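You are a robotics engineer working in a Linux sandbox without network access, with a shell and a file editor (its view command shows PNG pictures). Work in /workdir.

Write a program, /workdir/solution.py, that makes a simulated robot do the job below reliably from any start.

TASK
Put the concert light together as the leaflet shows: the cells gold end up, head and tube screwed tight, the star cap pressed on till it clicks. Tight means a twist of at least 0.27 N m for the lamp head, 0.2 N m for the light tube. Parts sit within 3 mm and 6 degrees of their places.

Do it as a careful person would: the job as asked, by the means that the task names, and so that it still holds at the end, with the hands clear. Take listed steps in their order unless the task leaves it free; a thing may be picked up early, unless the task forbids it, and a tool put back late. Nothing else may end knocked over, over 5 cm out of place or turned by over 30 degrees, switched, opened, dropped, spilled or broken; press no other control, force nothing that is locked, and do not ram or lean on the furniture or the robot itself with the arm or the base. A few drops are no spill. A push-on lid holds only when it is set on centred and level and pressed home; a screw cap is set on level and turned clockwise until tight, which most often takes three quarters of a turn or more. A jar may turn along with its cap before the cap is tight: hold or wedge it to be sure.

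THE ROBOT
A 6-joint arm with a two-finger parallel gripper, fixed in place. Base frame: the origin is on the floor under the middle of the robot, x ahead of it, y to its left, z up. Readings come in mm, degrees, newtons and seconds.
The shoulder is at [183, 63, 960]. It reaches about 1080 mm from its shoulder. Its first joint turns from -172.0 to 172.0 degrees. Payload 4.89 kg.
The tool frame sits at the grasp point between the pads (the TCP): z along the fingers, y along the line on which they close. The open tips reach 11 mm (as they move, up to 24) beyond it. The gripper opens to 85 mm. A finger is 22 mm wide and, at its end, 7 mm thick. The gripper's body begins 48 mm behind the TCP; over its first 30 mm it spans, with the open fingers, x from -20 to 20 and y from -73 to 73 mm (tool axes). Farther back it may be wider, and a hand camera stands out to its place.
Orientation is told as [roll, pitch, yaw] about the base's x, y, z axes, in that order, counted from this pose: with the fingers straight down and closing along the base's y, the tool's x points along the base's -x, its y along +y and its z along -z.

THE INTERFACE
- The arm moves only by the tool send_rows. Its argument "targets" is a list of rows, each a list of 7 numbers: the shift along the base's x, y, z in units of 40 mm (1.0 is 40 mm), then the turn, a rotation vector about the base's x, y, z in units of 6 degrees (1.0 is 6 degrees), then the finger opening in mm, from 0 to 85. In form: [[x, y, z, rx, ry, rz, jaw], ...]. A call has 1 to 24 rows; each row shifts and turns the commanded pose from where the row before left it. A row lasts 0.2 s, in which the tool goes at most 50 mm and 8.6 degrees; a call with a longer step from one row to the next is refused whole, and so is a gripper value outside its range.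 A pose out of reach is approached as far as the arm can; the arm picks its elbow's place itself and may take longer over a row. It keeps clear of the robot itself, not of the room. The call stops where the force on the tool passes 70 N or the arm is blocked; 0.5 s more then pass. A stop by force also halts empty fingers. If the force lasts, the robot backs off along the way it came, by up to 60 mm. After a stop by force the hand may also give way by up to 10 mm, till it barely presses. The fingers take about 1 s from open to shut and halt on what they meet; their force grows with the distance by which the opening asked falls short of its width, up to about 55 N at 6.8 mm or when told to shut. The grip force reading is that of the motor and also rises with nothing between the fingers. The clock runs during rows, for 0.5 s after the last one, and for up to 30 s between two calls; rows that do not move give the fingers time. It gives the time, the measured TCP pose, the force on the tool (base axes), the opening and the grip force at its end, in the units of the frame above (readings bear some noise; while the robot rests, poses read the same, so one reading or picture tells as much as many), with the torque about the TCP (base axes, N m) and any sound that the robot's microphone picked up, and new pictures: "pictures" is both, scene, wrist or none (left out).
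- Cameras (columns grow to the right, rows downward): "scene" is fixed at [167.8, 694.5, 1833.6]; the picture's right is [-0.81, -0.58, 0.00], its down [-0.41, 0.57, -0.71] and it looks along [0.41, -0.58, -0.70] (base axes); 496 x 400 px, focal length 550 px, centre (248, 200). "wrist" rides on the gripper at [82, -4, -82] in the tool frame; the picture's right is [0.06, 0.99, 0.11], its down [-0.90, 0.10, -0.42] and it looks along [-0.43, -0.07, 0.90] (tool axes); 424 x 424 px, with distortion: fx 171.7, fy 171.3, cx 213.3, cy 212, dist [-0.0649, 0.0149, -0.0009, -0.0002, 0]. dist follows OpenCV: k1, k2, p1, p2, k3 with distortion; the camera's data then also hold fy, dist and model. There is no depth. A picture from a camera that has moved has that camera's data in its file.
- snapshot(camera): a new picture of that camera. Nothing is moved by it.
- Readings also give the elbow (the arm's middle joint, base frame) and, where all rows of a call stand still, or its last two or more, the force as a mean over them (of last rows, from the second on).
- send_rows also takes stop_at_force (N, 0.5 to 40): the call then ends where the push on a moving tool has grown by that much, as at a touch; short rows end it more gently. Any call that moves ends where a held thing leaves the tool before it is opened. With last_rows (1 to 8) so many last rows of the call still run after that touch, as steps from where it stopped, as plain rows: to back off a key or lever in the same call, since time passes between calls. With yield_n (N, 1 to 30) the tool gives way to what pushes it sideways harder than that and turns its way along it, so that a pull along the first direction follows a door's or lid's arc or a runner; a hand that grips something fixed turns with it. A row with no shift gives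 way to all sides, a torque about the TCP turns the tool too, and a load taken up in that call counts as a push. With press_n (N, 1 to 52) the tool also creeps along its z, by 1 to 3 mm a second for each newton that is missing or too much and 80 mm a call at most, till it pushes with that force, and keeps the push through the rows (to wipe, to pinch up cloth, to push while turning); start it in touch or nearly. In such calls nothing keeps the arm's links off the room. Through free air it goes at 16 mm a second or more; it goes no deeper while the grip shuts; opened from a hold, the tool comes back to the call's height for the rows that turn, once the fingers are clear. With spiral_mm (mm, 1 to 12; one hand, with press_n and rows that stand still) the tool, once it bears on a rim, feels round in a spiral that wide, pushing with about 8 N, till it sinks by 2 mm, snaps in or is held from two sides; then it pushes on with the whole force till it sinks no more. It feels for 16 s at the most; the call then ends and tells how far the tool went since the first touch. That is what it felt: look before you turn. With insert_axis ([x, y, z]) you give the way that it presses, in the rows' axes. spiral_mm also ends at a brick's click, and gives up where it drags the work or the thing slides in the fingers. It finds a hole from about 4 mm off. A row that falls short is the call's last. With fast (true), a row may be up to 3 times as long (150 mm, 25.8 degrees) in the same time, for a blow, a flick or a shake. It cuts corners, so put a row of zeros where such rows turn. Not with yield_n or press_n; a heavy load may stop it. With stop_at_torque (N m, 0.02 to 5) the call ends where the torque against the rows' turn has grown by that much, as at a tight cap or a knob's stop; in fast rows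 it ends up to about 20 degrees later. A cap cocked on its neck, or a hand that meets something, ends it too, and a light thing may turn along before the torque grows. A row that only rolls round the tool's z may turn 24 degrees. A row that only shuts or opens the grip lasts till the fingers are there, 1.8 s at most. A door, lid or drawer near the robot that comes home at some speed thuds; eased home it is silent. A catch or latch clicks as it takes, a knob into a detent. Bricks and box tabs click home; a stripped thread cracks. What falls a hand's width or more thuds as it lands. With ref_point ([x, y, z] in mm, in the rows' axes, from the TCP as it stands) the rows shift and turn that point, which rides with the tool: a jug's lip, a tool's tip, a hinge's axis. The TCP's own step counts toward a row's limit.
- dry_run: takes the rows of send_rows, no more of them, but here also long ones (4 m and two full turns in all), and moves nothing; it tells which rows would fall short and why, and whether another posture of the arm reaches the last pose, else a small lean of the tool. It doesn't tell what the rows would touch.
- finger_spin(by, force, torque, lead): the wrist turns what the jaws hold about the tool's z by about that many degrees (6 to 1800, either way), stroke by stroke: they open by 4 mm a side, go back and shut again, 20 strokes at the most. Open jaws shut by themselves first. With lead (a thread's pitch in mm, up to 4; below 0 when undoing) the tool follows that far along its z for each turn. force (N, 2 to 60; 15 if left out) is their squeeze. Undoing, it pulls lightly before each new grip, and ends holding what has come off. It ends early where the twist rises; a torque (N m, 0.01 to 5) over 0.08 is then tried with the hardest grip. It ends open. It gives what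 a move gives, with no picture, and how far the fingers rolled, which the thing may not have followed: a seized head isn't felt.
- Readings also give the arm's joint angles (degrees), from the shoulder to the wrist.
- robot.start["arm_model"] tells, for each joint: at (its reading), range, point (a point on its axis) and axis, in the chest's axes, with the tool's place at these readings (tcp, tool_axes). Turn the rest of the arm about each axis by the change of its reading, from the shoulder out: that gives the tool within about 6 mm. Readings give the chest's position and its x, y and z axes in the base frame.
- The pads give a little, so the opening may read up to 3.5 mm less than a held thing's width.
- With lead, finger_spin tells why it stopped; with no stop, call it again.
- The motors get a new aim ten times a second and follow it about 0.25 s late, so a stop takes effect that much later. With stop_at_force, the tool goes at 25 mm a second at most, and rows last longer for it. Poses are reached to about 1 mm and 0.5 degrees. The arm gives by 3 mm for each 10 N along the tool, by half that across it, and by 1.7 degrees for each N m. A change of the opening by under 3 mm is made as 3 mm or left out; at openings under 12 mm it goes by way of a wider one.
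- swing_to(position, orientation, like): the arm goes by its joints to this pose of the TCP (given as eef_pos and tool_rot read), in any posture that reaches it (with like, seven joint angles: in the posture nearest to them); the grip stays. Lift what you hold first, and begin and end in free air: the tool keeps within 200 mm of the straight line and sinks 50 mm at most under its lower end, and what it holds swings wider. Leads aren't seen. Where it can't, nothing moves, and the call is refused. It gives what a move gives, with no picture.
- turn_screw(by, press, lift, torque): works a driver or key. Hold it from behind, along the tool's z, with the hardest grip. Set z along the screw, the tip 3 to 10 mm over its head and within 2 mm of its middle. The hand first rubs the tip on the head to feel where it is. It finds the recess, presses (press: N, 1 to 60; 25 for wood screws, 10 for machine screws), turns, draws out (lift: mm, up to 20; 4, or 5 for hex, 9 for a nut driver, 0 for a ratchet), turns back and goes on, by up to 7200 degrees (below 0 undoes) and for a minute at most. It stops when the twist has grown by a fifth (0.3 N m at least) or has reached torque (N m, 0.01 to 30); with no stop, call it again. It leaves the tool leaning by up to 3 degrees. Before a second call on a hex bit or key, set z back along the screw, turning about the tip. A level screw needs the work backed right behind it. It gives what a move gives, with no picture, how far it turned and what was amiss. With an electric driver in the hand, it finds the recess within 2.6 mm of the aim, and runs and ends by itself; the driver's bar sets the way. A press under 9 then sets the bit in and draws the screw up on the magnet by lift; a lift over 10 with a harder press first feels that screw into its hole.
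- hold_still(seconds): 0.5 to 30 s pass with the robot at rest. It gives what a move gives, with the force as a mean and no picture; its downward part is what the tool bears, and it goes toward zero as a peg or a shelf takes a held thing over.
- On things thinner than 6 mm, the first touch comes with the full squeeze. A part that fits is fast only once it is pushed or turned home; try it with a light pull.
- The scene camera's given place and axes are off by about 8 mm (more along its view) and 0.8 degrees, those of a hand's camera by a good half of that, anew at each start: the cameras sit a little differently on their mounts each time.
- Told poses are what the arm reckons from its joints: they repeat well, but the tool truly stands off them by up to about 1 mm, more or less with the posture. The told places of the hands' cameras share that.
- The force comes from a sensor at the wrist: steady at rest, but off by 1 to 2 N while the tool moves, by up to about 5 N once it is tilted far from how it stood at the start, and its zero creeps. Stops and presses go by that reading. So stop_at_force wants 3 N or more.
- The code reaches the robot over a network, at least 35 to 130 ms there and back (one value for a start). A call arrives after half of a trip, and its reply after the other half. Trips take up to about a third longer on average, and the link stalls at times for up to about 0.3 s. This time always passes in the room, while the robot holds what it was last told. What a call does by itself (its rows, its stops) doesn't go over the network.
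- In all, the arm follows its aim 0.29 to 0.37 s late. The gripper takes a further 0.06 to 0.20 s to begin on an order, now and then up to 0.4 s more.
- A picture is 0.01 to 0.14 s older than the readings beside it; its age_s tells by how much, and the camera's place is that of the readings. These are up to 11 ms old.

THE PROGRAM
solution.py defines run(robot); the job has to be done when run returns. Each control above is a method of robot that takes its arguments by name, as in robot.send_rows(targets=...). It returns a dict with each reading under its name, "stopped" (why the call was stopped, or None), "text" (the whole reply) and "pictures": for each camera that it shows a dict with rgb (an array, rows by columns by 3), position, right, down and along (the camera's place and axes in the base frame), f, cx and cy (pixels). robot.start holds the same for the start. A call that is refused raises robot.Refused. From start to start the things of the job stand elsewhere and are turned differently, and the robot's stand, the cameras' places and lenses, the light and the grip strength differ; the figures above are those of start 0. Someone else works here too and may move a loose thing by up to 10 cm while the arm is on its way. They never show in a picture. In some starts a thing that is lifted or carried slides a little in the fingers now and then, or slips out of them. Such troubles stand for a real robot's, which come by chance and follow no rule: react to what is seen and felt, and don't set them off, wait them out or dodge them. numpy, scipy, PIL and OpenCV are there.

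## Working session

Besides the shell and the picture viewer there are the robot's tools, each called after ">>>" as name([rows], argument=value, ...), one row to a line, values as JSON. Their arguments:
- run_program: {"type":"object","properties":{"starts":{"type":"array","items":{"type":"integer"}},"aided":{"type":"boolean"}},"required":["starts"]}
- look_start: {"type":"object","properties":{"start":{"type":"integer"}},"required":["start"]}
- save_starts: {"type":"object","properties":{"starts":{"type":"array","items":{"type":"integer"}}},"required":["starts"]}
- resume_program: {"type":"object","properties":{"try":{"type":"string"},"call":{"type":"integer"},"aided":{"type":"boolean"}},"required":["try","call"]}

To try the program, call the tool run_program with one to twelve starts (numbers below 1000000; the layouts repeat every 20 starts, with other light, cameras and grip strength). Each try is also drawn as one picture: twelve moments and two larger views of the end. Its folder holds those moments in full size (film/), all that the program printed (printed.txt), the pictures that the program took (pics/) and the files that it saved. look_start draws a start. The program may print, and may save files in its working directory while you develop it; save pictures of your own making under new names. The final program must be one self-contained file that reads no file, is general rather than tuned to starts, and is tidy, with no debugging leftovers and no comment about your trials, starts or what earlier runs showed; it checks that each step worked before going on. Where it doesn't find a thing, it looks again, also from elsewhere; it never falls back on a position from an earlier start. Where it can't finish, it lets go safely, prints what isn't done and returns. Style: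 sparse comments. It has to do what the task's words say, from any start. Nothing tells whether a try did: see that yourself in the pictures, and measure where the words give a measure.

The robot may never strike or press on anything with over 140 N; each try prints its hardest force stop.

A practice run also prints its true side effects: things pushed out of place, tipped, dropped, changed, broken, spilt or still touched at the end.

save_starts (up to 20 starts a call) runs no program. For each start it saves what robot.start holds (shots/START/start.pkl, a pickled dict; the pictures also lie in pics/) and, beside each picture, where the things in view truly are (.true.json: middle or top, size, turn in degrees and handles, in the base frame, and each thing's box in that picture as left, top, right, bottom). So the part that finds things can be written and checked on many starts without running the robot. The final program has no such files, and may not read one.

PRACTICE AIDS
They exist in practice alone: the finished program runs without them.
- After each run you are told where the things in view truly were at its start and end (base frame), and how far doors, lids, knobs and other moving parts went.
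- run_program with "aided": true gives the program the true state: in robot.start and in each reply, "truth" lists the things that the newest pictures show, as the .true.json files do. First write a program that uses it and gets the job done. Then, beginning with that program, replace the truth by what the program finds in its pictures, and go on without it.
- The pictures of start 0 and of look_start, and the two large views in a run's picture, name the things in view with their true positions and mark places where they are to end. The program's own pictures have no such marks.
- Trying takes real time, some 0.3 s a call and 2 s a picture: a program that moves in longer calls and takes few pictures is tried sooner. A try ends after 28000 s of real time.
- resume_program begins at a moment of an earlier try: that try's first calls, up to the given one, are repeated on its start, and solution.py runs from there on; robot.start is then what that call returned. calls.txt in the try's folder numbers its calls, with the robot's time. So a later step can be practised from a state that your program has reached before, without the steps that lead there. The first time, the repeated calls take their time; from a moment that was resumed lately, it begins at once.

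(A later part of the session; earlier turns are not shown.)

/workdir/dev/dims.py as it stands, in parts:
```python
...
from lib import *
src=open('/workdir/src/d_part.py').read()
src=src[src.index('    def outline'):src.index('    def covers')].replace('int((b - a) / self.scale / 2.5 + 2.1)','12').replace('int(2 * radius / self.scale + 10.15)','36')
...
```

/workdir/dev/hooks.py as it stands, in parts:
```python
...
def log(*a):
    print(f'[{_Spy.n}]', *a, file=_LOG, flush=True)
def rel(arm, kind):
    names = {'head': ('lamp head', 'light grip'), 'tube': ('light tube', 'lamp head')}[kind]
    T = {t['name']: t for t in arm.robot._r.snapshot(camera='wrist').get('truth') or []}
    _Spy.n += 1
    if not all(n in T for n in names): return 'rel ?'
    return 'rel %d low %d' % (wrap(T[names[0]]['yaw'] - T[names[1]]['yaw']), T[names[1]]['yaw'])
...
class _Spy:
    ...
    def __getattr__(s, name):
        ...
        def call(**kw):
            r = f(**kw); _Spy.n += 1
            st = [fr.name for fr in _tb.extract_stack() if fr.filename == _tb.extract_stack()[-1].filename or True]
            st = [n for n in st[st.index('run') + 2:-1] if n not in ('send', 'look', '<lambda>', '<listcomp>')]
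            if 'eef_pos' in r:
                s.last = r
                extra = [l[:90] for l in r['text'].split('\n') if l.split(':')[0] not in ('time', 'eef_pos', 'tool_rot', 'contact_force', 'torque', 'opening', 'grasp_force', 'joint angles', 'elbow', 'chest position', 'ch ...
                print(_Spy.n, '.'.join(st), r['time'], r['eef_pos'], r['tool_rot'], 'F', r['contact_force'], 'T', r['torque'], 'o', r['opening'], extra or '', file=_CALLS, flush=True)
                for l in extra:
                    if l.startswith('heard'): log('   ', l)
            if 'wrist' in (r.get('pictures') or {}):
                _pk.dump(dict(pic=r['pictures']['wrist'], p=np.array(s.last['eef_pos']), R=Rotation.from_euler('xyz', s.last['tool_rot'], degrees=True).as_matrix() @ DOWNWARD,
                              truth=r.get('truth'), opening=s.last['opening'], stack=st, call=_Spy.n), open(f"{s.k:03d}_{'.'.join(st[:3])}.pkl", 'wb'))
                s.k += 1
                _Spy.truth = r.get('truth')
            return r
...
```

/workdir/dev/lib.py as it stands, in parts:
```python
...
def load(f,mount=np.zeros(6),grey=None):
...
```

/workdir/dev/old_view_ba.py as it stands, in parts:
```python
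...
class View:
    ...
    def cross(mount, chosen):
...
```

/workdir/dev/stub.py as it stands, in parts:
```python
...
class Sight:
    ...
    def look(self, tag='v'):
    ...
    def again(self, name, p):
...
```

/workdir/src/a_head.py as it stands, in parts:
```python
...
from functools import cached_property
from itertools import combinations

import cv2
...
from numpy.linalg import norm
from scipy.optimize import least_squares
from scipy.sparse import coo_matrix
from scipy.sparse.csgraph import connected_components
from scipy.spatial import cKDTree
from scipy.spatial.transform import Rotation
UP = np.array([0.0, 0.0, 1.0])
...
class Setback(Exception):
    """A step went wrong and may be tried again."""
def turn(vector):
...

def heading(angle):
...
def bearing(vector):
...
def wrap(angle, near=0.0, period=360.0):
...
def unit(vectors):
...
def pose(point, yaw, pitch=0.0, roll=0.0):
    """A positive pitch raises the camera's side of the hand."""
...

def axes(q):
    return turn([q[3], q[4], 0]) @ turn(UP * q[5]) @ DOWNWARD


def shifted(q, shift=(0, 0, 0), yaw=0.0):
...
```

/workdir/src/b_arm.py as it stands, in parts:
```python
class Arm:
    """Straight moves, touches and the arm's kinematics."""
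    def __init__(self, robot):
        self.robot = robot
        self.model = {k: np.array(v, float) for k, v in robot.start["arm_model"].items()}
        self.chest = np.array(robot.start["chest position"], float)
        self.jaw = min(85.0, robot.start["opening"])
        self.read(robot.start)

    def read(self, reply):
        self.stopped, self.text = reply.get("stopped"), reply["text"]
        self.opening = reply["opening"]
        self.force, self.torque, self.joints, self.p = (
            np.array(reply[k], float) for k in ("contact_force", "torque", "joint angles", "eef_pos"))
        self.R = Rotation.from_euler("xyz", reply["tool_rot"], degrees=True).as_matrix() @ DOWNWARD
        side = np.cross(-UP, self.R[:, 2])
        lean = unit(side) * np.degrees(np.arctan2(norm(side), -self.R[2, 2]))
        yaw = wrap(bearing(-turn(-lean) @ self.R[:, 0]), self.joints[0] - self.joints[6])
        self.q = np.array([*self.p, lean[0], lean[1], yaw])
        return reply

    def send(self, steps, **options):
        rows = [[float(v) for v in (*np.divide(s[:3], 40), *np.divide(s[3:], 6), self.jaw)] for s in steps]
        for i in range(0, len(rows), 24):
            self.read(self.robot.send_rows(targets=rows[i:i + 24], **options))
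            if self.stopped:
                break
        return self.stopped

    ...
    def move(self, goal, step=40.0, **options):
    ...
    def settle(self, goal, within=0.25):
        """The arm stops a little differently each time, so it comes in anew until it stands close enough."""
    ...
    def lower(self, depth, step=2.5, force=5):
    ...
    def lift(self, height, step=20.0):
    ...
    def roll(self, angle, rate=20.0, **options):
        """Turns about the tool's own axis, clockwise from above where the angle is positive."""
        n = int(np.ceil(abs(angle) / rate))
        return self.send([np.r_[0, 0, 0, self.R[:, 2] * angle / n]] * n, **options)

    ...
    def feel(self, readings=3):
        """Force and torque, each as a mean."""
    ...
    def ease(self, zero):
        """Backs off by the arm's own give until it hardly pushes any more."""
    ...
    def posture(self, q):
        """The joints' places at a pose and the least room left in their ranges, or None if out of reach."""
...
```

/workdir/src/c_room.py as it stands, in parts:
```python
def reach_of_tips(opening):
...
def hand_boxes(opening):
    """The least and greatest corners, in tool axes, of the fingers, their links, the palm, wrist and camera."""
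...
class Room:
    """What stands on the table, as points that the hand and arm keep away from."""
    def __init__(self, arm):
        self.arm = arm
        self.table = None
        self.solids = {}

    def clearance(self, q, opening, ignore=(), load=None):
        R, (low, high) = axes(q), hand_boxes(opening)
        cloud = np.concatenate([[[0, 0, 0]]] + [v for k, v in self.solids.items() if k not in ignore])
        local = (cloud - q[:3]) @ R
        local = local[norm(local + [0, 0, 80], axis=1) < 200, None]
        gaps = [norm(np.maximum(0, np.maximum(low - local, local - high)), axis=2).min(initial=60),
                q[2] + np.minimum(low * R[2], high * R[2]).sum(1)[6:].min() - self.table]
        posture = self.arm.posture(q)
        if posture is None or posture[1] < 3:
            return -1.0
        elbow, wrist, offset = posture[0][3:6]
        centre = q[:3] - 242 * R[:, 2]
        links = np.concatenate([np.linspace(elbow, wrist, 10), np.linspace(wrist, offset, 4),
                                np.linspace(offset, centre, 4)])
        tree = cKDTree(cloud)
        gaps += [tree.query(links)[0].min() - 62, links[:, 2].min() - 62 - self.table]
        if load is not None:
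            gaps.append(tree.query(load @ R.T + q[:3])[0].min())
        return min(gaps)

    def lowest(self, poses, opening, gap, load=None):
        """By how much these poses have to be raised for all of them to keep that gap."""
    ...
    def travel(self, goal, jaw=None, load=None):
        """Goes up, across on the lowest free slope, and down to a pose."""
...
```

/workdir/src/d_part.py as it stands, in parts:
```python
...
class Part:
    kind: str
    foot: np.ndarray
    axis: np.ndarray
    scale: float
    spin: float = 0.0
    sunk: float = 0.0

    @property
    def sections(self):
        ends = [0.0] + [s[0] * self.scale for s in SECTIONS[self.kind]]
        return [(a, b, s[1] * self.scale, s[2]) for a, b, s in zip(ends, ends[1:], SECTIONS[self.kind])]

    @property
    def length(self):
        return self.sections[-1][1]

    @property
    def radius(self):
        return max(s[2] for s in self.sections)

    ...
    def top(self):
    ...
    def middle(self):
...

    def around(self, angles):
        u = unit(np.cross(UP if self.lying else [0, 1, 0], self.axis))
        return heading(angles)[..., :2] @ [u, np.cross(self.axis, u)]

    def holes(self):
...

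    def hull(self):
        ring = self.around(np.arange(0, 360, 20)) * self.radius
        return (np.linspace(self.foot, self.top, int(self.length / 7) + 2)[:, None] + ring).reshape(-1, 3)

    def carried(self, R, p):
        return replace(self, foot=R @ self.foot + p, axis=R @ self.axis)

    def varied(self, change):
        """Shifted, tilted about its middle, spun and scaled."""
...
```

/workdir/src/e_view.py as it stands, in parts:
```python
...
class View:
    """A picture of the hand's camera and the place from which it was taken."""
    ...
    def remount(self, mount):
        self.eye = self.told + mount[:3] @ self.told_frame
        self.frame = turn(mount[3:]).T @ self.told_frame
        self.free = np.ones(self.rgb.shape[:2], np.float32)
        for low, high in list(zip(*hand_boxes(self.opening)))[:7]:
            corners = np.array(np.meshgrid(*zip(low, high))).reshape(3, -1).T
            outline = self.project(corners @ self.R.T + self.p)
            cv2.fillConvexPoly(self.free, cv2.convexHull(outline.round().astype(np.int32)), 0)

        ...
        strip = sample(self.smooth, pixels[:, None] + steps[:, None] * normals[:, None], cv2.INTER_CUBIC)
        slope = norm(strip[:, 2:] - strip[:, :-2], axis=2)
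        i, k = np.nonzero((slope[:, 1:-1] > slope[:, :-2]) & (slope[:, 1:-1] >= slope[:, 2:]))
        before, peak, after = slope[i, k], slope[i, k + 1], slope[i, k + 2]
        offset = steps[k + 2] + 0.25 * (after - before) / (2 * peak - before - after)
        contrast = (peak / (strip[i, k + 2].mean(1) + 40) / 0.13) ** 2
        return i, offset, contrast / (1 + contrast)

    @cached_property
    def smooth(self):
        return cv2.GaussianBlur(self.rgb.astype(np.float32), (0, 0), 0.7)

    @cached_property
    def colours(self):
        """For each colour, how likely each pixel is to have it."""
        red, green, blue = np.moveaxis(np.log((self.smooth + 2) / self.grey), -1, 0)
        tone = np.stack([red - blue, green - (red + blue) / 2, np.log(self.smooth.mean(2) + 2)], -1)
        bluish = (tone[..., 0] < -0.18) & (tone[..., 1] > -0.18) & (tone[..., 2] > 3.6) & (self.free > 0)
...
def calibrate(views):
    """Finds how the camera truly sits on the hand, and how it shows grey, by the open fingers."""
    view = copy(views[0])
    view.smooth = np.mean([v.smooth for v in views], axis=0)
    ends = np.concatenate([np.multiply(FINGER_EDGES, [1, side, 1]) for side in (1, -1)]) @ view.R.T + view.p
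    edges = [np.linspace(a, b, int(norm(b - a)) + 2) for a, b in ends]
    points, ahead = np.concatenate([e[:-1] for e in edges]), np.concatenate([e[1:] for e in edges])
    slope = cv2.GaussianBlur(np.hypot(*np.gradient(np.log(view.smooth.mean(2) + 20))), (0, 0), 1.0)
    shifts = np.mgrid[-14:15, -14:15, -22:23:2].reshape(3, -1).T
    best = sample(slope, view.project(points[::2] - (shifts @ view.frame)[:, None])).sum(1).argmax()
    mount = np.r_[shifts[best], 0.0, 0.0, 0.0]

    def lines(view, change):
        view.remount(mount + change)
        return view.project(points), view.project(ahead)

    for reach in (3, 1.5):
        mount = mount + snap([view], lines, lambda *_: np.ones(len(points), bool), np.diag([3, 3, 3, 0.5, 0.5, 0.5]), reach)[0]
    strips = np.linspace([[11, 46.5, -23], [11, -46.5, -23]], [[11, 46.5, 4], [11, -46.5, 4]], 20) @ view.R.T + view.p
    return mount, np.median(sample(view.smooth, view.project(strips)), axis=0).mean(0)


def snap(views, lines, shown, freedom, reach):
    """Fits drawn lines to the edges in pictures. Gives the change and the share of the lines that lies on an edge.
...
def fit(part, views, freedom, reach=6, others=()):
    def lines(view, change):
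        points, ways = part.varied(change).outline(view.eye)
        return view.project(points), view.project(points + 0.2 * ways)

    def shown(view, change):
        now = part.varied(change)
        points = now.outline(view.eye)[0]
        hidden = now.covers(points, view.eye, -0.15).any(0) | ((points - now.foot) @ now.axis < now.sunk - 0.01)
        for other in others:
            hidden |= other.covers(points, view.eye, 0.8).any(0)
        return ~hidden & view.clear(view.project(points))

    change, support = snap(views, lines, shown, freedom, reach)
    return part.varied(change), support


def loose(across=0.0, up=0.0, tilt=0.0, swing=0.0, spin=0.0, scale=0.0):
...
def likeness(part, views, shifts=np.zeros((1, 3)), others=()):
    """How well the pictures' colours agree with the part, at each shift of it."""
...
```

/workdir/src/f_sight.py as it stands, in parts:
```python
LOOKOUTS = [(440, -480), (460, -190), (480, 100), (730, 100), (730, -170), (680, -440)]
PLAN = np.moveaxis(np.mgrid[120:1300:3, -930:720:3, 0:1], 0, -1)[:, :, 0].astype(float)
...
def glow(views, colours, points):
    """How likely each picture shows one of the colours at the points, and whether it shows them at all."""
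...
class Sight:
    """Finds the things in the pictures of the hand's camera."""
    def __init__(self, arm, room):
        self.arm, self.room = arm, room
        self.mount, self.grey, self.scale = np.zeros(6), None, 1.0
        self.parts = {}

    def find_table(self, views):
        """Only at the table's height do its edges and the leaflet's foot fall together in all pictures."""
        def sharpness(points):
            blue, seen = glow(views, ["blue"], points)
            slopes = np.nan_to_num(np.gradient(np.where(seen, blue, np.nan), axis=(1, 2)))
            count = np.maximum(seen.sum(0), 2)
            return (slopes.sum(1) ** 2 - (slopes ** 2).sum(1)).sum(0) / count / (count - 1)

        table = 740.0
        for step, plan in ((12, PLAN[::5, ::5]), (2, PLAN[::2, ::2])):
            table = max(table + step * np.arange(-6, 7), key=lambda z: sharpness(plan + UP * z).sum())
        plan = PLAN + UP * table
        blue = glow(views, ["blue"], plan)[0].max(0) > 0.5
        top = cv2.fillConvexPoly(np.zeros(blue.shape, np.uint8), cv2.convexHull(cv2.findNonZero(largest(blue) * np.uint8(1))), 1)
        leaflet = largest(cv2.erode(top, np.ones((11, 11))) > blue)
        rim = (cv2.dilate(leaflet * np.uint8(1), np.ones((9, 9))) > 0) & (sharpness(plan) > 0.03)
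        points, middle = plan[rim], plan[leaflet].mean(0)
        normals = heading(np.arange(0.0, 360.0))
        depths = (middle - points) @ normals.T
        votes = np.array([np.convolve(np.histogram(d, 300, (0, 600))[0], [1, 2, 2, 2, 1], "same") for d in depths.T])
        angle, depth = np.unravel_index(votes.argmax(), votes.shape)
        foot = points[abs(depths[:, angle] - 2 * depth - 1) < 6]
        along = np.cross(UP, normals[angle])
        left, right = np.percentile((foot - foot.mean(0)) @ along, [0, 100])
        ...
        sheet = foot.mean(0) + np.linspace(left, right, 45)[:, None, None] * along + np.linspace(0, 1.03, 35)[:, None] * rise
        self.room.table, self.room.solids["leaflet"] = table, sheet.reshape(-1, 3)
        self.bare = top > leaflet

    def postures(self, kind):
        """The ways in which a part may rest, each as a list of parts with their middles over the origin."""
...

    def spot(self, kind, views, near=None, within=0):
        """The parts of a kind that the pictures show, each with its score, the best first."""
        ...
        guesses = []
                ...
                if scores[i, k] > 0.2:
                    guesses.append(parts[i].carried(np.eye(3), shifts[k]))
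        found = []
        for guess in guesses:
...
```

```bash
cd /workdir && python - <<'E'
s=open('src/a_head.py').read()
s=s.replace("from itertools import combinations\n","from itertools import product\n").replace("from scipy.optimize import least_squares\nfrom scipy.sparse import coo_matrix\nfrom scipy.sparse.csgraph import connected_components\n","")
s=s.replace('''def axes(q):''','''def pose_of(point, R, near_yaw):
    side = np.cross(-UP, R[:, 2])
    lean = unit(side) * np.degrees(np.arctan2(norm(side), -R[2, 2]))
    return np.array([*point, lean[0], lean[1], wrap(bearing(-turn(-lean) @ R[:, 0]), near_yaw)])


def axes(q):''')
open('src/a_head.py','w').write(s)

s=open('src/b_arm.py').read()
a=s.index("        side = np.cross(-UP, self.R"); b=s.index("    def send(")
s=s[:a]+"        self.q = pose_of(self.p, self.R, self.joints[0] - self.joints[6])\n\n"+s[b:]
s=s.replace('self.stopped, self.text = reply.get("stopped"), reply["text"]\n        self.opening = reply["opening"]','self.stopped, self.opening = reply.get("stopped"), reply["opening"]\n        self.clicks += any(line.startswith("heard") and ("snap" in line or "click" in line) for line in reply["text"].splitlines())')
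s=s.replace("        self.read(robot.start)","        self.clicks = 0\n        self.read(robot.start)")
open('src/b_arm.py','w').write(s)

s=open('src/c_room.py').read()
s=s.replace("self.table = None","self.table = 0.0")
s=s.replace("            gaps.append(tree.query(load @ R.T + q[:3])[0].min())","            load = load @ R.T + q[:3]\n            gaps += [tree.query(load)[0].min(), load[:, 2].min() - self.table]")
s=s.replace("cloud = np.concatenate([[[0, 0, 0]]] + [v for k, v in self.solids.items() if k not in ignore])","cloud = self.cloud(ignore)")
s=s.replace('''        self.solids = {}
''','''        self.fixtures = {"floor": np.zeros((1, 3))}
        self.parts = {}

    def cloud(self, ignore=()):
        return np.concatenate([*self.fixtures.values(), *(p.hull for name, p in self.parts.items() if name not in ignore)])
''')
open('src/c_room.py','w').write(s)

s=open('src/d_part.py').read()
s=s.replace("    def hull(self):","    @cached_property\n    def hull(self):")
s=s.replace('''    def carried(self, R, p):''','''    def moved(self, shift):
        return replace(self, foot=self.foot + shift)

    def carried(self, R, p):''')
s=s.replace('''    def around(''','''    @property
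    def upright(self):
        return self.axis[2] > 0.5

    def around(''')
open('src/d_part.py','w').write(s)

s=open('src/e_view.py').read()
s=s.replace("for low, high in list(zip(*hand_boxes(self.opening)))[:7]:","for low, high in list(zip(*hand_boxes(self.opening)))[:6] + [((5, -73, -80), (38, 73, -46))]:")
s=s.replace('''    change, support = snap(views, lines, shown, freedom, reach)
    return part.varied(change), support''','''    for reach in (reach, 2):
        change, support = snap(views, lines, shown, freedom, reach)
        part = part.varied(change)
    return part, support''')
open('src/e_view.py','w').write(s)

s=open('src/f_sight.py').read()
s=s.replace("        self.parts = {}\n","        self.bare = None\n        self.wood = np.zeros(PLAN.shape[:2], bool)\n        self.tower = []\n",1)
s=s.replace('self.room.solids["leaflet"]','self.room.fixtures["leaflet"]').replace("parts[i].carried(np.eye(3), shifts[k])","parts[i].moved(shifts[k])")
s=s.replace("        table = 740.0\n        for step, plan in ((12, PLAN[::5, ::5]), (2, PLAN[::2, ::2])):\n            table = max(table + step * np.arange(-6, 7),","        table = self.arm.chest[2] - 220\n        for step, plan in ((15, PLAN[::5, ::5]), (2, PLAN[::2, ::2])):\n            table = max(table + step * np.arange(-8, 9),")
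s=s.replace('LOOKOUTS =','ORDER = ["cell 1", "cell 2", "cell 3", "head", "rod", "tube", "cap"]\nLOOKOUTS =')
s=s.replace('''    def find_table(''','''    def look(self):
        self.arm.send([np.zeros(6)])
        return View(self.arm.robot.snapshot(camera="wrist")["pictures"]["wrist"], self.arm, self.mount, self.grey)

    def look_from(self, q):
        self.room.travel(q, 85)
        return self.look()

    def circle(self, part):
        """Three pictures from round about, in which the camera's errors cancel."""
        arm = self.arm
        spot = np.r_[part.middle[:2], part.hull[:, 2].max() + 50]
        while (arm.posture(pose(spot + UP * 60, 0)) or (0, 0))[1] < 15 and norm(spot[:2]) > 600:
            spot = spot - 10 * heading(bearing(spot))
        square = arm.square(spot)
        poses = [pose(spot, square + angle) for angle in np.copysign(120, arm.q[5] - square) * np.array([1, 0, -1])]
        rise = self.room.lowest(np.linspace(poses[0], poses[2], 13), 85, 16)
        return [self.look_from(shifted(q, UP * rise)) for q in poses]

    def find_table(''')
a=s.index("    def spot(")
s=s[:a]+'''    def guesses(self, kind, views, area):
        """Parts laid over the blotches of their most telling colour."""
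        shifts = np.mgrid[-2:3, -2:3, 0:1].reshape(3, -1).T * (2.0 if kind in ("cell", "rod") else 4.0)
        for models in self.postures(kind):
            first = models[0]
            a, b, _, colour = first.sections[0 if kind == "head" or kind == "cell" and first.lying else -1]
            mark = (max(a, first.sunk) + b) / 2
            odds, seen = glow(views, [colour], PLAN + UP * (first.foot + mark * first.axis))
            share = odds.sum(0) / (seen.sum(0) + 0.5) * area
            labels = cv2.connectedComponents(np.uint8(share > 0.3))[1]
            mass = np.bincount(labels.ravel(), share.ravel() ** 3)[1:]
            for label in 1 + np.argsort(-mass)[:8 if kind == "cell" else 3]:
                centre = PLAN[labels == label].mean(0)
                parts = [replace(m, foot=centre + m.foot * UP - mark * m.axis * (1 - UP)) for m in models]
                scores = np.array([likeness(part, views, shifts) for part in parts])
                i, k = np.unravel_index(scores.argmax(), scores.shape)
                if scores[i, k] > 0.2:
                    yield parts[i].moved(shifts[k])

    def spot(self, names, views, area):
        """Looks for parts of one kind in an area of the table, and notes those that are there."""
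        parts, found = self.room.parts, []
        for name in names:
            parts.pop(name, None)
        others = list(parts.values())
        for guess in self.guesses(names[0].split()[0], views, area):
            part, support = fit(guess, views, loose(across=3, up=1.5, swing=5 * guess.lying), 4, others)
            score = likeness(part, views, others=others)[0] + support - ((part.foot - guess.foot)[2] / 14) ** 2
            found.append((score, part))
        log('   spot', names, [(round(s, 2), p.middle.round(1), p.axis.round(2)) for s, p in sorted(found, key=lambda f: -f[0])[:len(names) + 1]])
        names = list(names)
        for score, part in sorted(found, key=lambda f: -f[0]):
            if names and score > 0.65 and not any(part.overlaps(other) for other in parts.values()):
                parts[names.pop(0)] = part

    def chart_wood(self, views, area):
        """Notes where the rack and the grip's block are."""
        plan = PLAN + UP * (self.room.table + 22 * self.scale)
        odds, seen = glow(views, ["wood", "gold"], plan)
        self.wood[area] = (odds.sum(0) > 0.6 * seen.sum(0))[area]
        ring = self.room.parts["grip"].foot + heading(np.arange(0, 360, 10)) * 50 * self.scale
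        self.room.fixtures["wood"] = np.r_[plan[::2, ::2][self.wood[::2, ::2]], ring + UP * 10, ring + UP * 28]

    def survey(self):
        """Looks over the whole table, from other places each time, for all parts that are not fitted yet."""
        room, views = self.room, []
        height = room.table + 250 if self.surveys % 2 else self.arm.chest[2] + 170
        for place in LOOKOUTS:
            q = pose(np.r_[place, height] + 50 * bool(self.surveys) * heading(100.0 * self.surveys), 0)
            views.append(self.look_from(shifted(q, UP * room.lowest([q], 85, 30))))
        self.surveys += 1
        if not self.tower:
            self.take_bearings(views)
        for name in set(ORDER) - set(self.tower):
            room.parts.pop(name, None)
        for kind in ("head", "tube", "cap", "rod", "cell"):
            names = [name for name in ORDER if name.startswith(kind) and name not in self.tower]
            if names:
                self.spot(names, views, self.bare)
        self.chart_wood(views, self.bare)

    def take_bearings(self, views):
        """Finds the camera's mount, the table, the grip and the size of the parts."""
        parts = self.room.parts
        self.mount, self.grey = calibrate(views)
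        for view in views:
            view.grey = self.grey
            view.remount(self.mount)
        self.find_table(views)
        for _ in range(2):
            self.spot(["grip"], views, self.bare)
            self.spot(["head"], views, self.bare)
            if "grip" not in parts or "head" not in parts:
                raise Setback("the grip and the lamp head were not both found")
            head = fit(parts["head"], views, loose(across=3, up=3, scale=0.04), 3)[0]
            self.scale = head.scale
            self.room.table = (head.hull[:, 2].min() + parts["grip"].top[2] - 94 * head.scale) / 2 + 0.6
        log('bearings', self.mount, 'scale', round(self.scale, 3), 'table', round(self.room.table, 1))
        grip = replace(parts["grip"], scale=self.scale)
        grip = grip.moved(parts["grip"].top - grip.top)
        self.tower = ["grip"]

    def find(self, name):
        """Measures a loose part from close by; if it isn't where it was, looks over the table again."""
        for attempt in range(4):
            if attempt:
                self.survey()
            last = self.room.parts.get(name)
            if last:
                views, distance = self.circle(last), norm((PLAN - last.middle)[..., :2], axis=2)
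                self.spot([name], views, self.bare & (distance < 14 + (last.length / 2 if last.lying else last.radius)))
                self.chart_wood(views, self.bare & (distance < 130))
                part = self.room.parts.get(name)
                if part and norm((part.middle - last.middle)[:2]) < 14:
                    log('found', name, err(self, part))
                    return part
        raise Setback(f"the {name} was not found")

    def still_there(self, part):
        view = self.look()
        now, support = fit(part, [view], loose(across=3, swing=3 * part.lying), 8)
        log('   still', (now.middle - part.middle), round(support, 2), likeness(part, [view]))
        return norm(now.middle - part.middle) < 2.5 and support + likeness(now, [view])[0] > (0.3 if part.kind == "tube" else 0.55)

    def in_hand(self, held):
        """The held part as it now sits in the tool's axes, for it may have slid down."""
        view = self.look()
        part, freedom, fits = held.carried(view.R, view.p), loose(across=0.1, up=3), []
        for drop in (0, 4, 8, 12):
            now, support = fit(part.moved(-UP * drop), [view], freedom, 4)
            fits.append((support + likeness(now, [view])[0] / 2 - abs(now.foot - part.foot)[2] / 150, now))
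        score, now = max(fits, key=lambda f: f[0])
        log('   in hand', held.kind, now.foot - part.foot, round(score, 2), err(self, part))
        return held.moved((now.foot - part.foot) * UP @ view.R)

    def inspect(self, expected):
        """Measures the parts of the tower that are given by name; those that aren't seen come back as None."""
        parts = {name: self.room.parts[name] for name in self.tower} | expected
        views, seen = self.circle(max(parts.values(), key=lambda p: p.top[2])), {}
        for name, part in expected.items():
            others = [other for key, other in parts.items() if key != name and other.top[2] > part.top[2] - 3]
            spins = (0, 30, 60, 90) if len(parts) == 1 else (0,)
            freedom = loose(across=2, up=2, tilt=0.3, spin=5 * (name == "grip"))
            now, support = max((fit(replace(part, spin=part.spin + spin), views, freedom, 5, others) for spin in spins), key=lambda f: f[1])
            colour = likeness(now, views, others=others)[0]
            log('   inspect', name, now.top - part.top, 'spin', round(now.spin - part.spin), round(support, 2), round(colour, 2), err(self, now))
            seen[name] = now if support > 0.3 and (colour > 0.3 or name == "tube") else None
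        return seen


'''
s=s.replace("        self.tower = []\n","        self.tower, self.surveys = [], 0\n",1)
s=s.replace('''        grip = replace(parts["grip"], scale=self.scale)
        grip = grip.moved(parts["grip"].top - grip.top)
''','')
open('src/f_sight.py','w').write(s)

s=open('src/d_part.py').read()
s=s.replace('''    def moved(''','''    def overlaps(self, other):
        own, others = (np.linspace(p.foot, p.top, 9)[2:-2, :2] for p in (self, other))
        return norm(own[:, None] - others, axis=2).min() < 0.7 * (self.radius + other.radius)

    def moved(''')
open('src/d_part.py','w').write(s)
s=open('src/e_view.py').read()
s=s.replace("    view = copy(views[0])\n","    view = copy(views[0])\n    view.remount(np.zeros(6))\n")
open('src/e_view.py','w').write(s)
E
cat > src/g_job.py <<'E'
# At scale 1: how far above a part's foot the fingertips go, when it stands and when it lies.
TIPS = {"cell": (27.0, 30.0), "head": (9.0, 12.0), "rod": (70.0, 60.0), "tube": (76.0, 66.0), "cap": (7.5, 9.0)}
# What a part goes onto, and at scale 1 how deep: when it is let go, and in the end.
SEATS = {"cell": ("grip", 11.0, 31.4), "head": ("grip", 8.0, 12.0), "rod": ("head", 10.0, 10.3),
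         "tube": ("head", 6.0, 10.0), "cap": ("tube", 5.0, 6.2)}
# The twist to be felt, in N m, with a margin for the sensor's noise.
TWISTS = {"head": 0.42, "tube": 0.36}


class Hand:
    """Takes parts up and sets them down."""

    def __init__(self, arm, room, sight):
        self.arm, self.room, self.sight = arm, room, sight
        self.held = None

    def grasp(self, part, tips, yaw, pitch=0.0, roll=0.0):
        """The pose that has the shut fingertips at that point, rolled round the part's axis."""
        spin, R = turn(part.axis * roll), axes(pose(tips, yaw, pitch))
        point = part.foot + spin @ (tips - reach_of_tips(2 * part.radius) * R[:, 2] - part.foot)
        return pose_of(point, spin @ R, self.arm.square(point))

    def top_grasps(self, part, pitch=0.0):
        tips = part.foot + part.axis * (TIPS[part.kind][0] * part.scale + 11 * abs(heading(pitch)[1]))
        for offset in range(-150, 151, 30 if pitch else 15):
            yield self.grasp(part, tips, self.arm.square(tips) + offset, pitch), pitch, abs(offset) / 40 + abs(pitch) / 5

    def side_grasps(self, part):
        """Grasps for moving a part: the pose, the pitch at which it is then set down, and a cost."""
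        if part.upright:
            for pitch in (-12.0, -22.0, 20.0):
                yield from self.top_grasps(part, pitch)
        elif part.lying:
            for pitch, roll in product((45, 35, 55, -38, -45, 0.1, -0.1), (0, 12, -12, 24, -24)):
                cos, sin, _ = heading(abs(pitch))
                corner = 1 + 11 * sin + (part.radius + 12) * heading(abs(roll))[1]
                along = TIPS[part.kind][1] * part.scale if abs(pitch) > 1 else part.length / 2
                tips = part.foot + part.axis * along + UP * max(corner - part.radius, -9 * cos)
                if corner - 11 * sin < part.radius - 2.5:
                    q = self.grasp(part, tips, bearing(part.axis * pitch), pitch, roll)
                    tilt = 90 * np.sign(round(pitch))
                    yield q, pitch - tilt, abs(roll) / 8 + (abs(pitch - 45) / 10 if tilt else 30)
        else:
            for pitch, yaw in product((45, 52), range(0, 360, 30)):
                tips = part.top + UP * max(1 + 11 * heading(pitch)[1], part.length - 25) - 6 * heading(yaw)
                yield self.grasp(part, tips, yaw, pitch), pitch - 90, 0.0

    def best(self, name, grasps):
        width, options = 2 * self.room.parts[name].radius, []
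        for (q, pitch, cost), spare in product(grasps, (20, 10)):
            gap = self.room.clearance(q, width + spare, [name])
            if gap > 2.5:
                gap = min(gap, *(self.room.clearance(shifted(q, UP * z), width + spare, [name]) for z in (30, 60)))
            if gap > 2.5:
                options.append((min(gap, 14) + spare / 3 - cost, q, width + spare, pitch))
        return [option[1:] for option in sorted(options, key=lambda o: -o[0])]

    def free_place(self, name, held, pitch):
        """A pose that sets the held part down on the table with room all round."""
        room, here = self.room, self.room.parts[name].middle if name in self.room.parts else self.arm.p
        spots = PLAN[::10, ::10][cv2.erode(np.uint8(self.sight.bare), np.ones((51, 51)))[::10, ::10] > 0]
        gaps = cKDTree(room.cloud([name])[:, :2]).query(spots[:, :2])[0]
        costs = norm(spots - here * (1 - UP), axis=1) / 5 - np.minimum(gaps, 130) + np.maximum(abs(norm(spots, axis=1) - 600), 110)
        for spot, offset in product(spots[np.argsort(costs)[:12]], (0, 45, -45, 90, -90, 135, -135)):
            q = pose(spot, self.arm.square(spot) + offset, pitch)
            laid = held.carried(axes(q), 0)
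            q[:3] = np.r_[(spot - laid.middle)[:2], room.table - laid.hull[:, 2].min()]
            if min(room.clearance(shifted(q, UP * z), 2 * held.radius + 30, [name]) for z in (0, 60)) > 2.5:
                return q
        return None

    def ready(self, name):
        """Finds a part, and stands it upright in a free place unless it can be taken from straight above."""
        for _ in range(5):
            part = self.sight.find(name)
            options = self.best(name, self.top_grasps(part)) if part.upright else []
            if options:
                return options[0][:2]
            for q, jaw, pitch in self.best(name, self.side_grasps(part)):
                place = self.free_place(name, part.moved(-q[:3]).carried(axes(q).T, 0), pitch)
                if place is not None:
                    log('rearrange', name, q, jaw, pitch, place)
                    self.pick(name, q, jaw)
                    self.set_down(name, place)
                    break
            else:
                break
        raise Setback(f"there is no room to grasp the {name}")

    def pick(self, name, q, jaw):
        arm, part = self.arm, self.room.parts[name]
        above = part.hull[:, 2].max() + 34 - q[2]
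        self.room.travel(shifted(q, UP * above), jaw)
        if not self.sight.still_there(part):
            raise Setback(f"the {name} has moved")
        if arm.move(q, step=5, stop_at_force=6):
            raise Setback(f"the fingers met something by the {name}")
        arm.settle(q, 0.5)
        if not self.sight.still_there(part):
            raise Setback(f"the {name} has moved")
        arm.grip(2 * part.radius - 7)
        held = self.room.parts.pop(name).moved(-arm.p).carried(arm.R.T, 0)
        self.held = Part(part.kind, held.foot * [1, 0, 1], unit(held.axis * [1, 0, 1]), part.scale)
        log('   gripped', name, arm.opening, 'of', round(2 * part.radius, 1), held.foot, held.axis)
        if not self.holding():
            raise Setback(f"the fingers missed the {name}")
        if arm.lift(30, step=8) or not self.holding():
            raise Setback(f"the {name} could not be lifted ({arm.stopped})")

    def holding(self):
        return self.held is not None and abs(self.arm.opening - 2 * self.held.radius) < 4

    def recheck(self):
        """Looks how the part sits in the fingers, and tells how far it has slid."""
        before, self.held = self.held, self.sight.in_hand(self.held)
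        if not self.holding():
            raise Setback(f"the {before.kind} slipped out of the fingers")
        return self.arm.R @ (self.held.foot - before.foot)

    def set_down(self, name, q):
        arm = self.arm
        self.room.travel(shifted(q, UP * 22), load=self.held.hull)
        zero = arm.feel(1)[0]
        for _ in range(4):
            arm.lower(arm.p[2] - q[2] + 8, force=4)
            if arm.force[2] - zero[2] > 2 or arm.p[2] < q[2] + 1:
                break
        log('   set down', arm.p[2] - q[2], arm.force - zero, arm.stopped)
        arm.ease(zero)
        part = self.held.carried(arm.R, arm.p)
        self.room.parts[name] = replace(part, axis=unit(part.axis * (1 - UP if part.lying else UP)))
        self.release(30)
        arm.move(shifted(arm.q, -60 * arm.R[:, 2]), step=15)

    def release(self, spare):
        self.arm.grip(2 * self.held.radius + spare)
        self.held = None

    def standing(self, foot, yaw):
        """The pose in which the held part stands upright with its foot at that point."""
        q = pose(foot, yaw, np.degrees(np.arctan2(self.held.axis[0], -self.held.axis[2])))
        return shifted(q, -axes(q) @ self.held.foot)

    def insert(self, mouth, depth):
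        """Lowers the held part into its seat. Where it meets the rim, it lifts and tries the likeliest other spot."""
        arm, room, tower = self.arm, self.room, self.sight.tower
        over = max(room.parts[name].top[2] for name in tower) - mouth[2]
        square = arm.square(mouth)
        yaw = max(square + np.arange(-90, 91, 15), key=lambda y: min(
            20, room.clearance(self.standing(mouth - UP * depth, y), 2 * self.held.radius + 16, tower)) - abs(y - square) / 30)
        room.travel(self.standing(mouth + UP * (over + 20), yaw), load=self.held.hull)
        self.recheck()
        if over > 5:
            arm.move(self.standing(mouth + UP * (over + 4), yaw), step=5, stop_at_force=6)
            arm.settle(self.standing(mouth + UP * (over + 4), yaw), 0.6)
        arm.move(self.standing(mouth + UP * 3, yaw), step=5, stop_at_force=6)
        spots = np.mgrid[-3:3.1:0.2, -3:3.1:0.2].reshape(2, -1).T
        belief = (1 + (norm(spots, axis=1) / 0.8) ** 2) ** -2.0
        for attempt in range(24):
            if attempt % 4 == 0:
                self.recheck()
            arm.settle(self.standing(mouth + [*spots[belief.argmax()], 3], yaw))
            offset, start = self.held.carried(arm.R, arm.p).foot - mouth, arm.p[2]
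            zero = arm.feel()
            arm.lower(offset[2] + depth + 3 * (self.held.kind != "cell"))
            sunk = start - arm.p[2] - offset[2]
            log('   sunk', self.held.kind, round(sunk, 1), 'of', round(depth, 1), 'off', offset[:2])
            if sunk > 0.6 * depth:
                return
            arm.send([np.r_[-UP * 2, 0, 0, 0]] * 2)
            force, torque = arm.feel() - zero
            if force[2] < 3:
                arm.lower(depth)
                if start - arm.p[2] - offset[2] > 0.8 * depth:
                    return
            else:
                contact = np.cross(UP, 1000 * torque + np.cross(arm.p - mouth, force))[:2] / force[2]
                log('     felt', force, contact)
                belief *= 1.1 + np.tanh(unit(spots - offset[:2]) @ contact / 8)
            belief *= 1 - 0.95 * np.exp(-(norm(spots - offset[:2], axis=1) / 0.6) ** 4)
            arm.lift(start - arm.p[2])
        raise Setback(f"the {self.held.kind} did not go into its seat")

    def withdraw(self, name):
        """Gets clear after a setback; a part that is still held is first stood on the table."""
        arm = self.arm
        if self.holding():
            arm.lift(max(40, self.room.lowest([arm.q], arm.opening, 10, self.held.hull)), step=8)
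            held = self.held.carried(arm.R, arm.p)
            pitch = np.degrees(np.arctan2(self.held.axis[0], -self.held.axis[2]))
            place = self.free_place(name, self.held, wrap(pitch, 0, 90) if not held.upright else pitch)
            if place is not None:
                return self.set_down(name, place)
        self.held = None
        arm.grip(arm.opening + 12)
        arm.lift(50, step=10)


class Job:
    def __init__(self, robot):
        self.arm = Arm(robot)
        self.room = Room(self.arm)
        self.sight = Sight(self.arm, self.room)
        self.hand = Hand(self.arm, self.room, self.sight)

    def seated(self, name):
        """The part as it sits in the end."""
        kind = name.split()[0]
        base = self.room.parts[SEATS[kind][0]]
        mouth = base.holes()[ORDER.index(name)] if kind == "cell" else base.top
        depth = SEATS[kind][2] * base.scale
        return Part(kind, mouth - base.axis * depth, base.axis, base.scale, sunk=depth * (kind not in TWISTS)), mouth

    def push(self, top, force, proud):
        """Presses on a point with the shut fingertips, and tells how much higher it stays."""
        arm = self.arm
        q = pose(top + UP * reach_of_tips(0), arm.q[5])
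        arm.move(shifted(arm.q, UP * max(0, q[2] + proud + 8 - arm.p[2])), step=10)
        self.room.travel(shifted(q, UP * (proud + 8)))
        arm.grip(0)
        arm.settle(shifted(q, UP * (proud + 8)), 0.7)
        zero = arm.force
        arm.lower(proud + 14)
        log('   touch at', round(arm.p[2] - q[2], 1))
        for _ in range(4):
            height = arm.p[2]
            if height < q[2] - 4:
                break
            arm.press(force, 8)
            if arm.p[2] < q[2] + 2 and force < 50 or arm.p[2] > height - 0.5 and force > 50:
                break
            force = min(52, force + 20)
        height = arm.p[2] - q[2]
        log('   pressed to', round(height, 1), arm.force - zero)
        arm.lift(40)
        return height

    def regrip(self, part, yaw):
        arm = self.arm
        q = pose(part.foot + UP * (TIPS[part.kind][0] * part.scale + 3 + reach_of_tips(2 * part.radius)), yaw)
        arm.grip(2 * part.radius + 16)
        if norm((arm.p - q[:3])[:2]) < 6 and abs(arm.p[2] - q[2]) < 30:
            arm.roll(arm.q[5] - yaw)
        else:
            self.room.travel(pose(part.top + UP * 42, yaw))
            if arm.move(q, step=5, stop_at_force=6):
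                raise Setback(f"the fingers met something by the {part.kind}")
        arm.settle(q, 0.5)
        zero = arm.feel(2)
        arm.grip(0)
        if abs(arm.opening - 2 * part.radius) > 4:
            raise Setback(f"the fingers missed the {part.kind}")
        return zero

    def screw(self, part):
        """Turns a part down its thread, pressing so that the grip stays put in its block."""
        arm, press = self.arm, 22
        for stroke in range(7):
            zero = self.regrip(part, arm.square(part.foot) + 150)
            arm.press(press)
            height = arm.p[2]
            arm.roll(300, 15, press_n=press)
            twist = (zero - arm.feel(2))[1] @ arm.R[:, 2]
            log('   stroke', part.kind, round(height - arm.p[2], 1), 'tw', round(twist, 2), rel(arm, part.kind))
            if height - arm.p[2] > 4:
                press = max(10, press - 6)
            arm.ease(zero[0])
            if stroke > 2 and twist > 0.085:
                break

    def tighten(self, part):
        """The grip turns along in its block, so it is wedged there by a lean while the part is twisted."""
        arm = self.arm
        pivot = np.r_[part.foot[:2], self.room.table + 18]
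        for k, moment in enumerate((1.0, 1.3, 1.6, 1.6, 1.9, 1.9)):
            zero = self.regrip(part, arm.square(part.foot) + 90 - 25 * k)
            home, side, twists = arm.p, heading(arm.q[5] + 70), [0.0]
            for _ in range(4):
                for _ in range(14):
                    wedge = np.cross(arm.p - pivot, zero[0] - arm.force) / 1000 + zero[1] - arm.torque
                    if wedge @ np.cross(UP, side) > moment or norm(arm.q[3:5]) > 10:
                        break
                    arm.send([np.r_[0, 0, 0, np.cross(UP, side) * 0.8], np.zeros(6)], ref_point=list(pivot - arm.p), press_n=12)
                arm.roll(12, 3, press_n=12)
                force, torque = zero - arm.feel()
                twists.append(torque @ arm.R[:, 2])
                log('   tighten', moment, 'lean', round(norm(arm.q[3:5]), 1), 'F', (force @ arm.R).round(), 'tw', round(twists[-1], 2), rel(arm, part.kind))
                if twists[-1] > TWISTS[part.kind] or norm(force) > 35:
                    break
            arm.move(pose(home, arm.q[5]), step=4)
            arm.ease(zero[0])
            if max(twists) > TWISTS[part.kind]:
                arm.grip(2 * part.radius + 20)
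                arm.lift(50)
                return
        raise Setback(f"the {part.kind} did not come tight")

    def fasten(self, part):
        if part.kind in TWISTS:
            self.screw(part)
            self.tighten(part)
        elif part.kind == "cap":
            self.push(part.top, 52, 6)
            if self.arm.clicks == self.clicks:
                raise Setback("the cap did not click")
        elif abs(self.push(part.top, 12, 22 if part.kind == "cell" else 6)) > 3:
            raise Setback(f"the {part.kind} is not down in its seat")

    def confirm(self, name):
        """Looks whether a part sits on the tower, and how far it is from its place."""
        base, parts, tower = SEATS[name.split()[0]][0], self.room.parts, self.sight.tower
        part = self.seated(name)[0]
        seen = self.sight.inspect({name: part} | ({base: parts[base]} if part.kind == "cell" else {}))
        parts.update({key: now for key, now in seen.items() if now})
        if name in tower and not seen[name]:
            tower.remove(name)
            del parts[name]
        elif name not in tower and seen[name]:
            tower.append(name)
        return abs(seen[name].top[2] - part.top[2]) if seen[name] else np.inf

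    def prepare(self, name, again):
        if again or not self.sight.tower:
            self.sight.survey()
        self.hand.ready(name)
        grip = self.sight.inspect({"grip": self.room.parts["grip"]})["grip"]
        if not grip:
            raise Setback("the grip was not seen from close by")
        self.room.parts["grip"] = grip

    def mount(self, name, again):
        if again:
            self.confirm(name)
        else:
            self.clicks = self.arm.clicks
        part, mouth = self.seated(name)
        if name not in self.sight.tower:
            self.hand.pick(name, *self.hand.ready(name))
            self.hand.insert(mouth, SEATS[part.kind][1] * part.scale)
            self.hand.release(6 if part.kind == "cell" else 16)
            self.sight.tower.append(name)
            self.room.parts[name] = part
        self.fasten(part)
        if self.confirm(name) > 2.2:
            raise Setback(f"the {name} does not sit in its place")

    def attempt(self, step, name):
        for k in range(5):
            try:
                if k:
                    self.hand.withdraw(name)
                step(name, k > 0)
                log('DONE', step.__name__, name)
                return True
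            except (Setback, self.arm.robot.Refused) as trouble:
                log('SETBACK', trouble)
                print(f"Setback: {trouble}.")
        return False


def run(robot):
    job = Job(robot)
    left = list(ORDER)
    if job.attempt(job.prepare, "tube"):
        while left and job.attempt(job.mount, left[0]):
            left.pop(0)
    if left:
        job.attempt(lambda name, again: again or job.hand.withdraw(name), left[0])
        print("Not done:", ", ".join(left))
    else:
        print("The concert light is put together.")
E
python - <<'E'
s=open('/workdir/dev/hooks.py').read()
s=s.replace('''def rel(arm, kind):
''','''_NAMES = {'cell': 'slim cell', 'rod': 'glitter rod', 'head': 'lamp head', 'tube': 'light tube', 'cap': 'star cap', 'grip': 'light grip'}
def err(sight, part):
    T = [t for t in _Spy.truth or [] if t['name'] == _NAMES[part.kind]]
    if not T: return ''
    t = min(T, key=lambda t: norm(t['centre'] - part.middle))
    return 'err %s tilt %d' % ((part.middle - t['centre']).round(1), t['tilt'])
def rel(arm, kind):
    if not _Spy.truth: return ''
''').replace("    n = 0\n","    n = 0; truth = None\n")
s=s.replace("st[st.index('run') + 2:-1] if n not in ('send', 'look',","st[st.index('run') + 2:-1] if n not in ('send', 'look', 'attempt', 'look_from',")
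open('/workdir/dev/hooks.py','w').write(s)
E
cat > build.sh <<'E'
#!/bin/bash
# build.sh dev|final
cd /workdir
if [ "$1" = final ]; then cat src/[a-g]_*.py | grep -v '^ *log(' > solution.py; else cat src/[a-g]_*.py $2 dev/hooks.py > solution.py; fi
python -m py_compile solution.py && wc solution.py
E
chmod +x build.sh; sed -i 's/n = int(np.ceil(abs(angle) \/ rate))/n = max(1, int(np.ceil(abs(angle) \/ rate)))/' src/b_arm.py; ./build.sh dev; df -h /workdir | tail -1
```

```text
 1189  7297 59851 solution.py
/dev/vda        252G  4.6G   77G   6% /
```

>>> run_program(starts=[14,19], aided=true)

```text
start 14: the program ran to its end; ended at 1478 s after 1048 calls; force stops 0; side effects: none; picture: runs/052_start14/film.png
truly, at the start (base frame, mm): slim cell middle [594.0, 123.0, 763.0], turned -158.0 degrees; slim cell middle [584.0, 84.0, 763.0], turned 25.0 degrees; slim cell middle [575.0, 44.0, 763.0], turned -166.0 degrees; glitter rod middle [565.0, 3.0, 789.0], turned -123.0 degrees; lamp head middle [634.0, -183.0, 759.0], turned -23.0 degrees; light tube middle [527.0, -177.0, 753.0], turned -66.0 degrees; star cap middle [674.0, -302.0, 746.0], turned -13.0 degrees; light grip middle [630.0, -48.0, 787.0], turned -87.0 degrees
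truly, at the end (base frame, mm): glitter rod middle [631.0, -48.0, 903.0], turned -14.0 degrees; lamp head middle [631.0, -48.0, 842.0], turned -30.0 degrees; light tube middle [631.0, -48.0, 909.0], turned 12.0 degrees; star cap middle [631.0, -48.0, 967.0], turned 0.0 degrees; light grip middle [631.0, -48.0, 787.0], turned 115.0 degrees; leaflet middle [788.0, 77.0, 869.0], turned -84.0 degrees; cell holder middle [580.0, 64.0, 748.0], turned -103.0 degrees
The concert light is put together.

start 19: the program ran to its end; ended at 247 s after 145 calls; force stops 0; side effects: none; picture: runs/052_start19/film.png
truly, at the start (base frame, mm): slim cell middle [539.0, 61.0, 774.0], turned -44.0 degrees; slim cell middle [540.0, 23.0, 774.0], turned -106.0 degrees; slim cell middle [541.0, -16.0, 774.0], turned 79.0 degrees; glitter rod middle [541.0, -57.0, 799.0], turned 57.0 degrees; lamp head middle [655.0, -300.0, 770.0], turned 172.0 degrees; light tube middle [699.0, -185.0, 765.0], turned -7.0 degrees; star cap middle [496.0, -334.0, 758.0], turned 37.0 degrees
truly, at the end (base frame, mm): slim cell middle [539.0, 61.0, 774.0], turned -44.0 degrees; slim cell middle [540.0, 23.0, 774.0], turned -106.0 degrees; slim cell middle [541.0, -16.0, 774.0], turned 79.0 degrees; glitter rod middle [541.0, -57.0, 799.0], turned 57.0 degrees; lamp head middle [655.0, -300.0, 770.0], turned 172.0 degrees; light tube middle [699.0, -185.0, 765.0], turned -7.0 degrees; star cap middle [496.0, -334.0, 758.0], turned 37.0 degrees; light grip middle [620.0, -174.0, 796.0], turned -92.0 degrees; leaflet middle [888.0, -30.0, 886.0], turned -105.0 degrees; cell holder middle [540.0, 3.0, 760.0], turned -89.0 degrees
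Setback: there is no room to grasp the tube.
Setback: there is no room to grasp the tube.
Setback: there is no room to grasp the tube.
Setback: there is no room to grasp the tube.
Setback: there is no room to grasp the tube.
Not done: cell 1, cell 2, cell 3, head, rod, tube, cap
```

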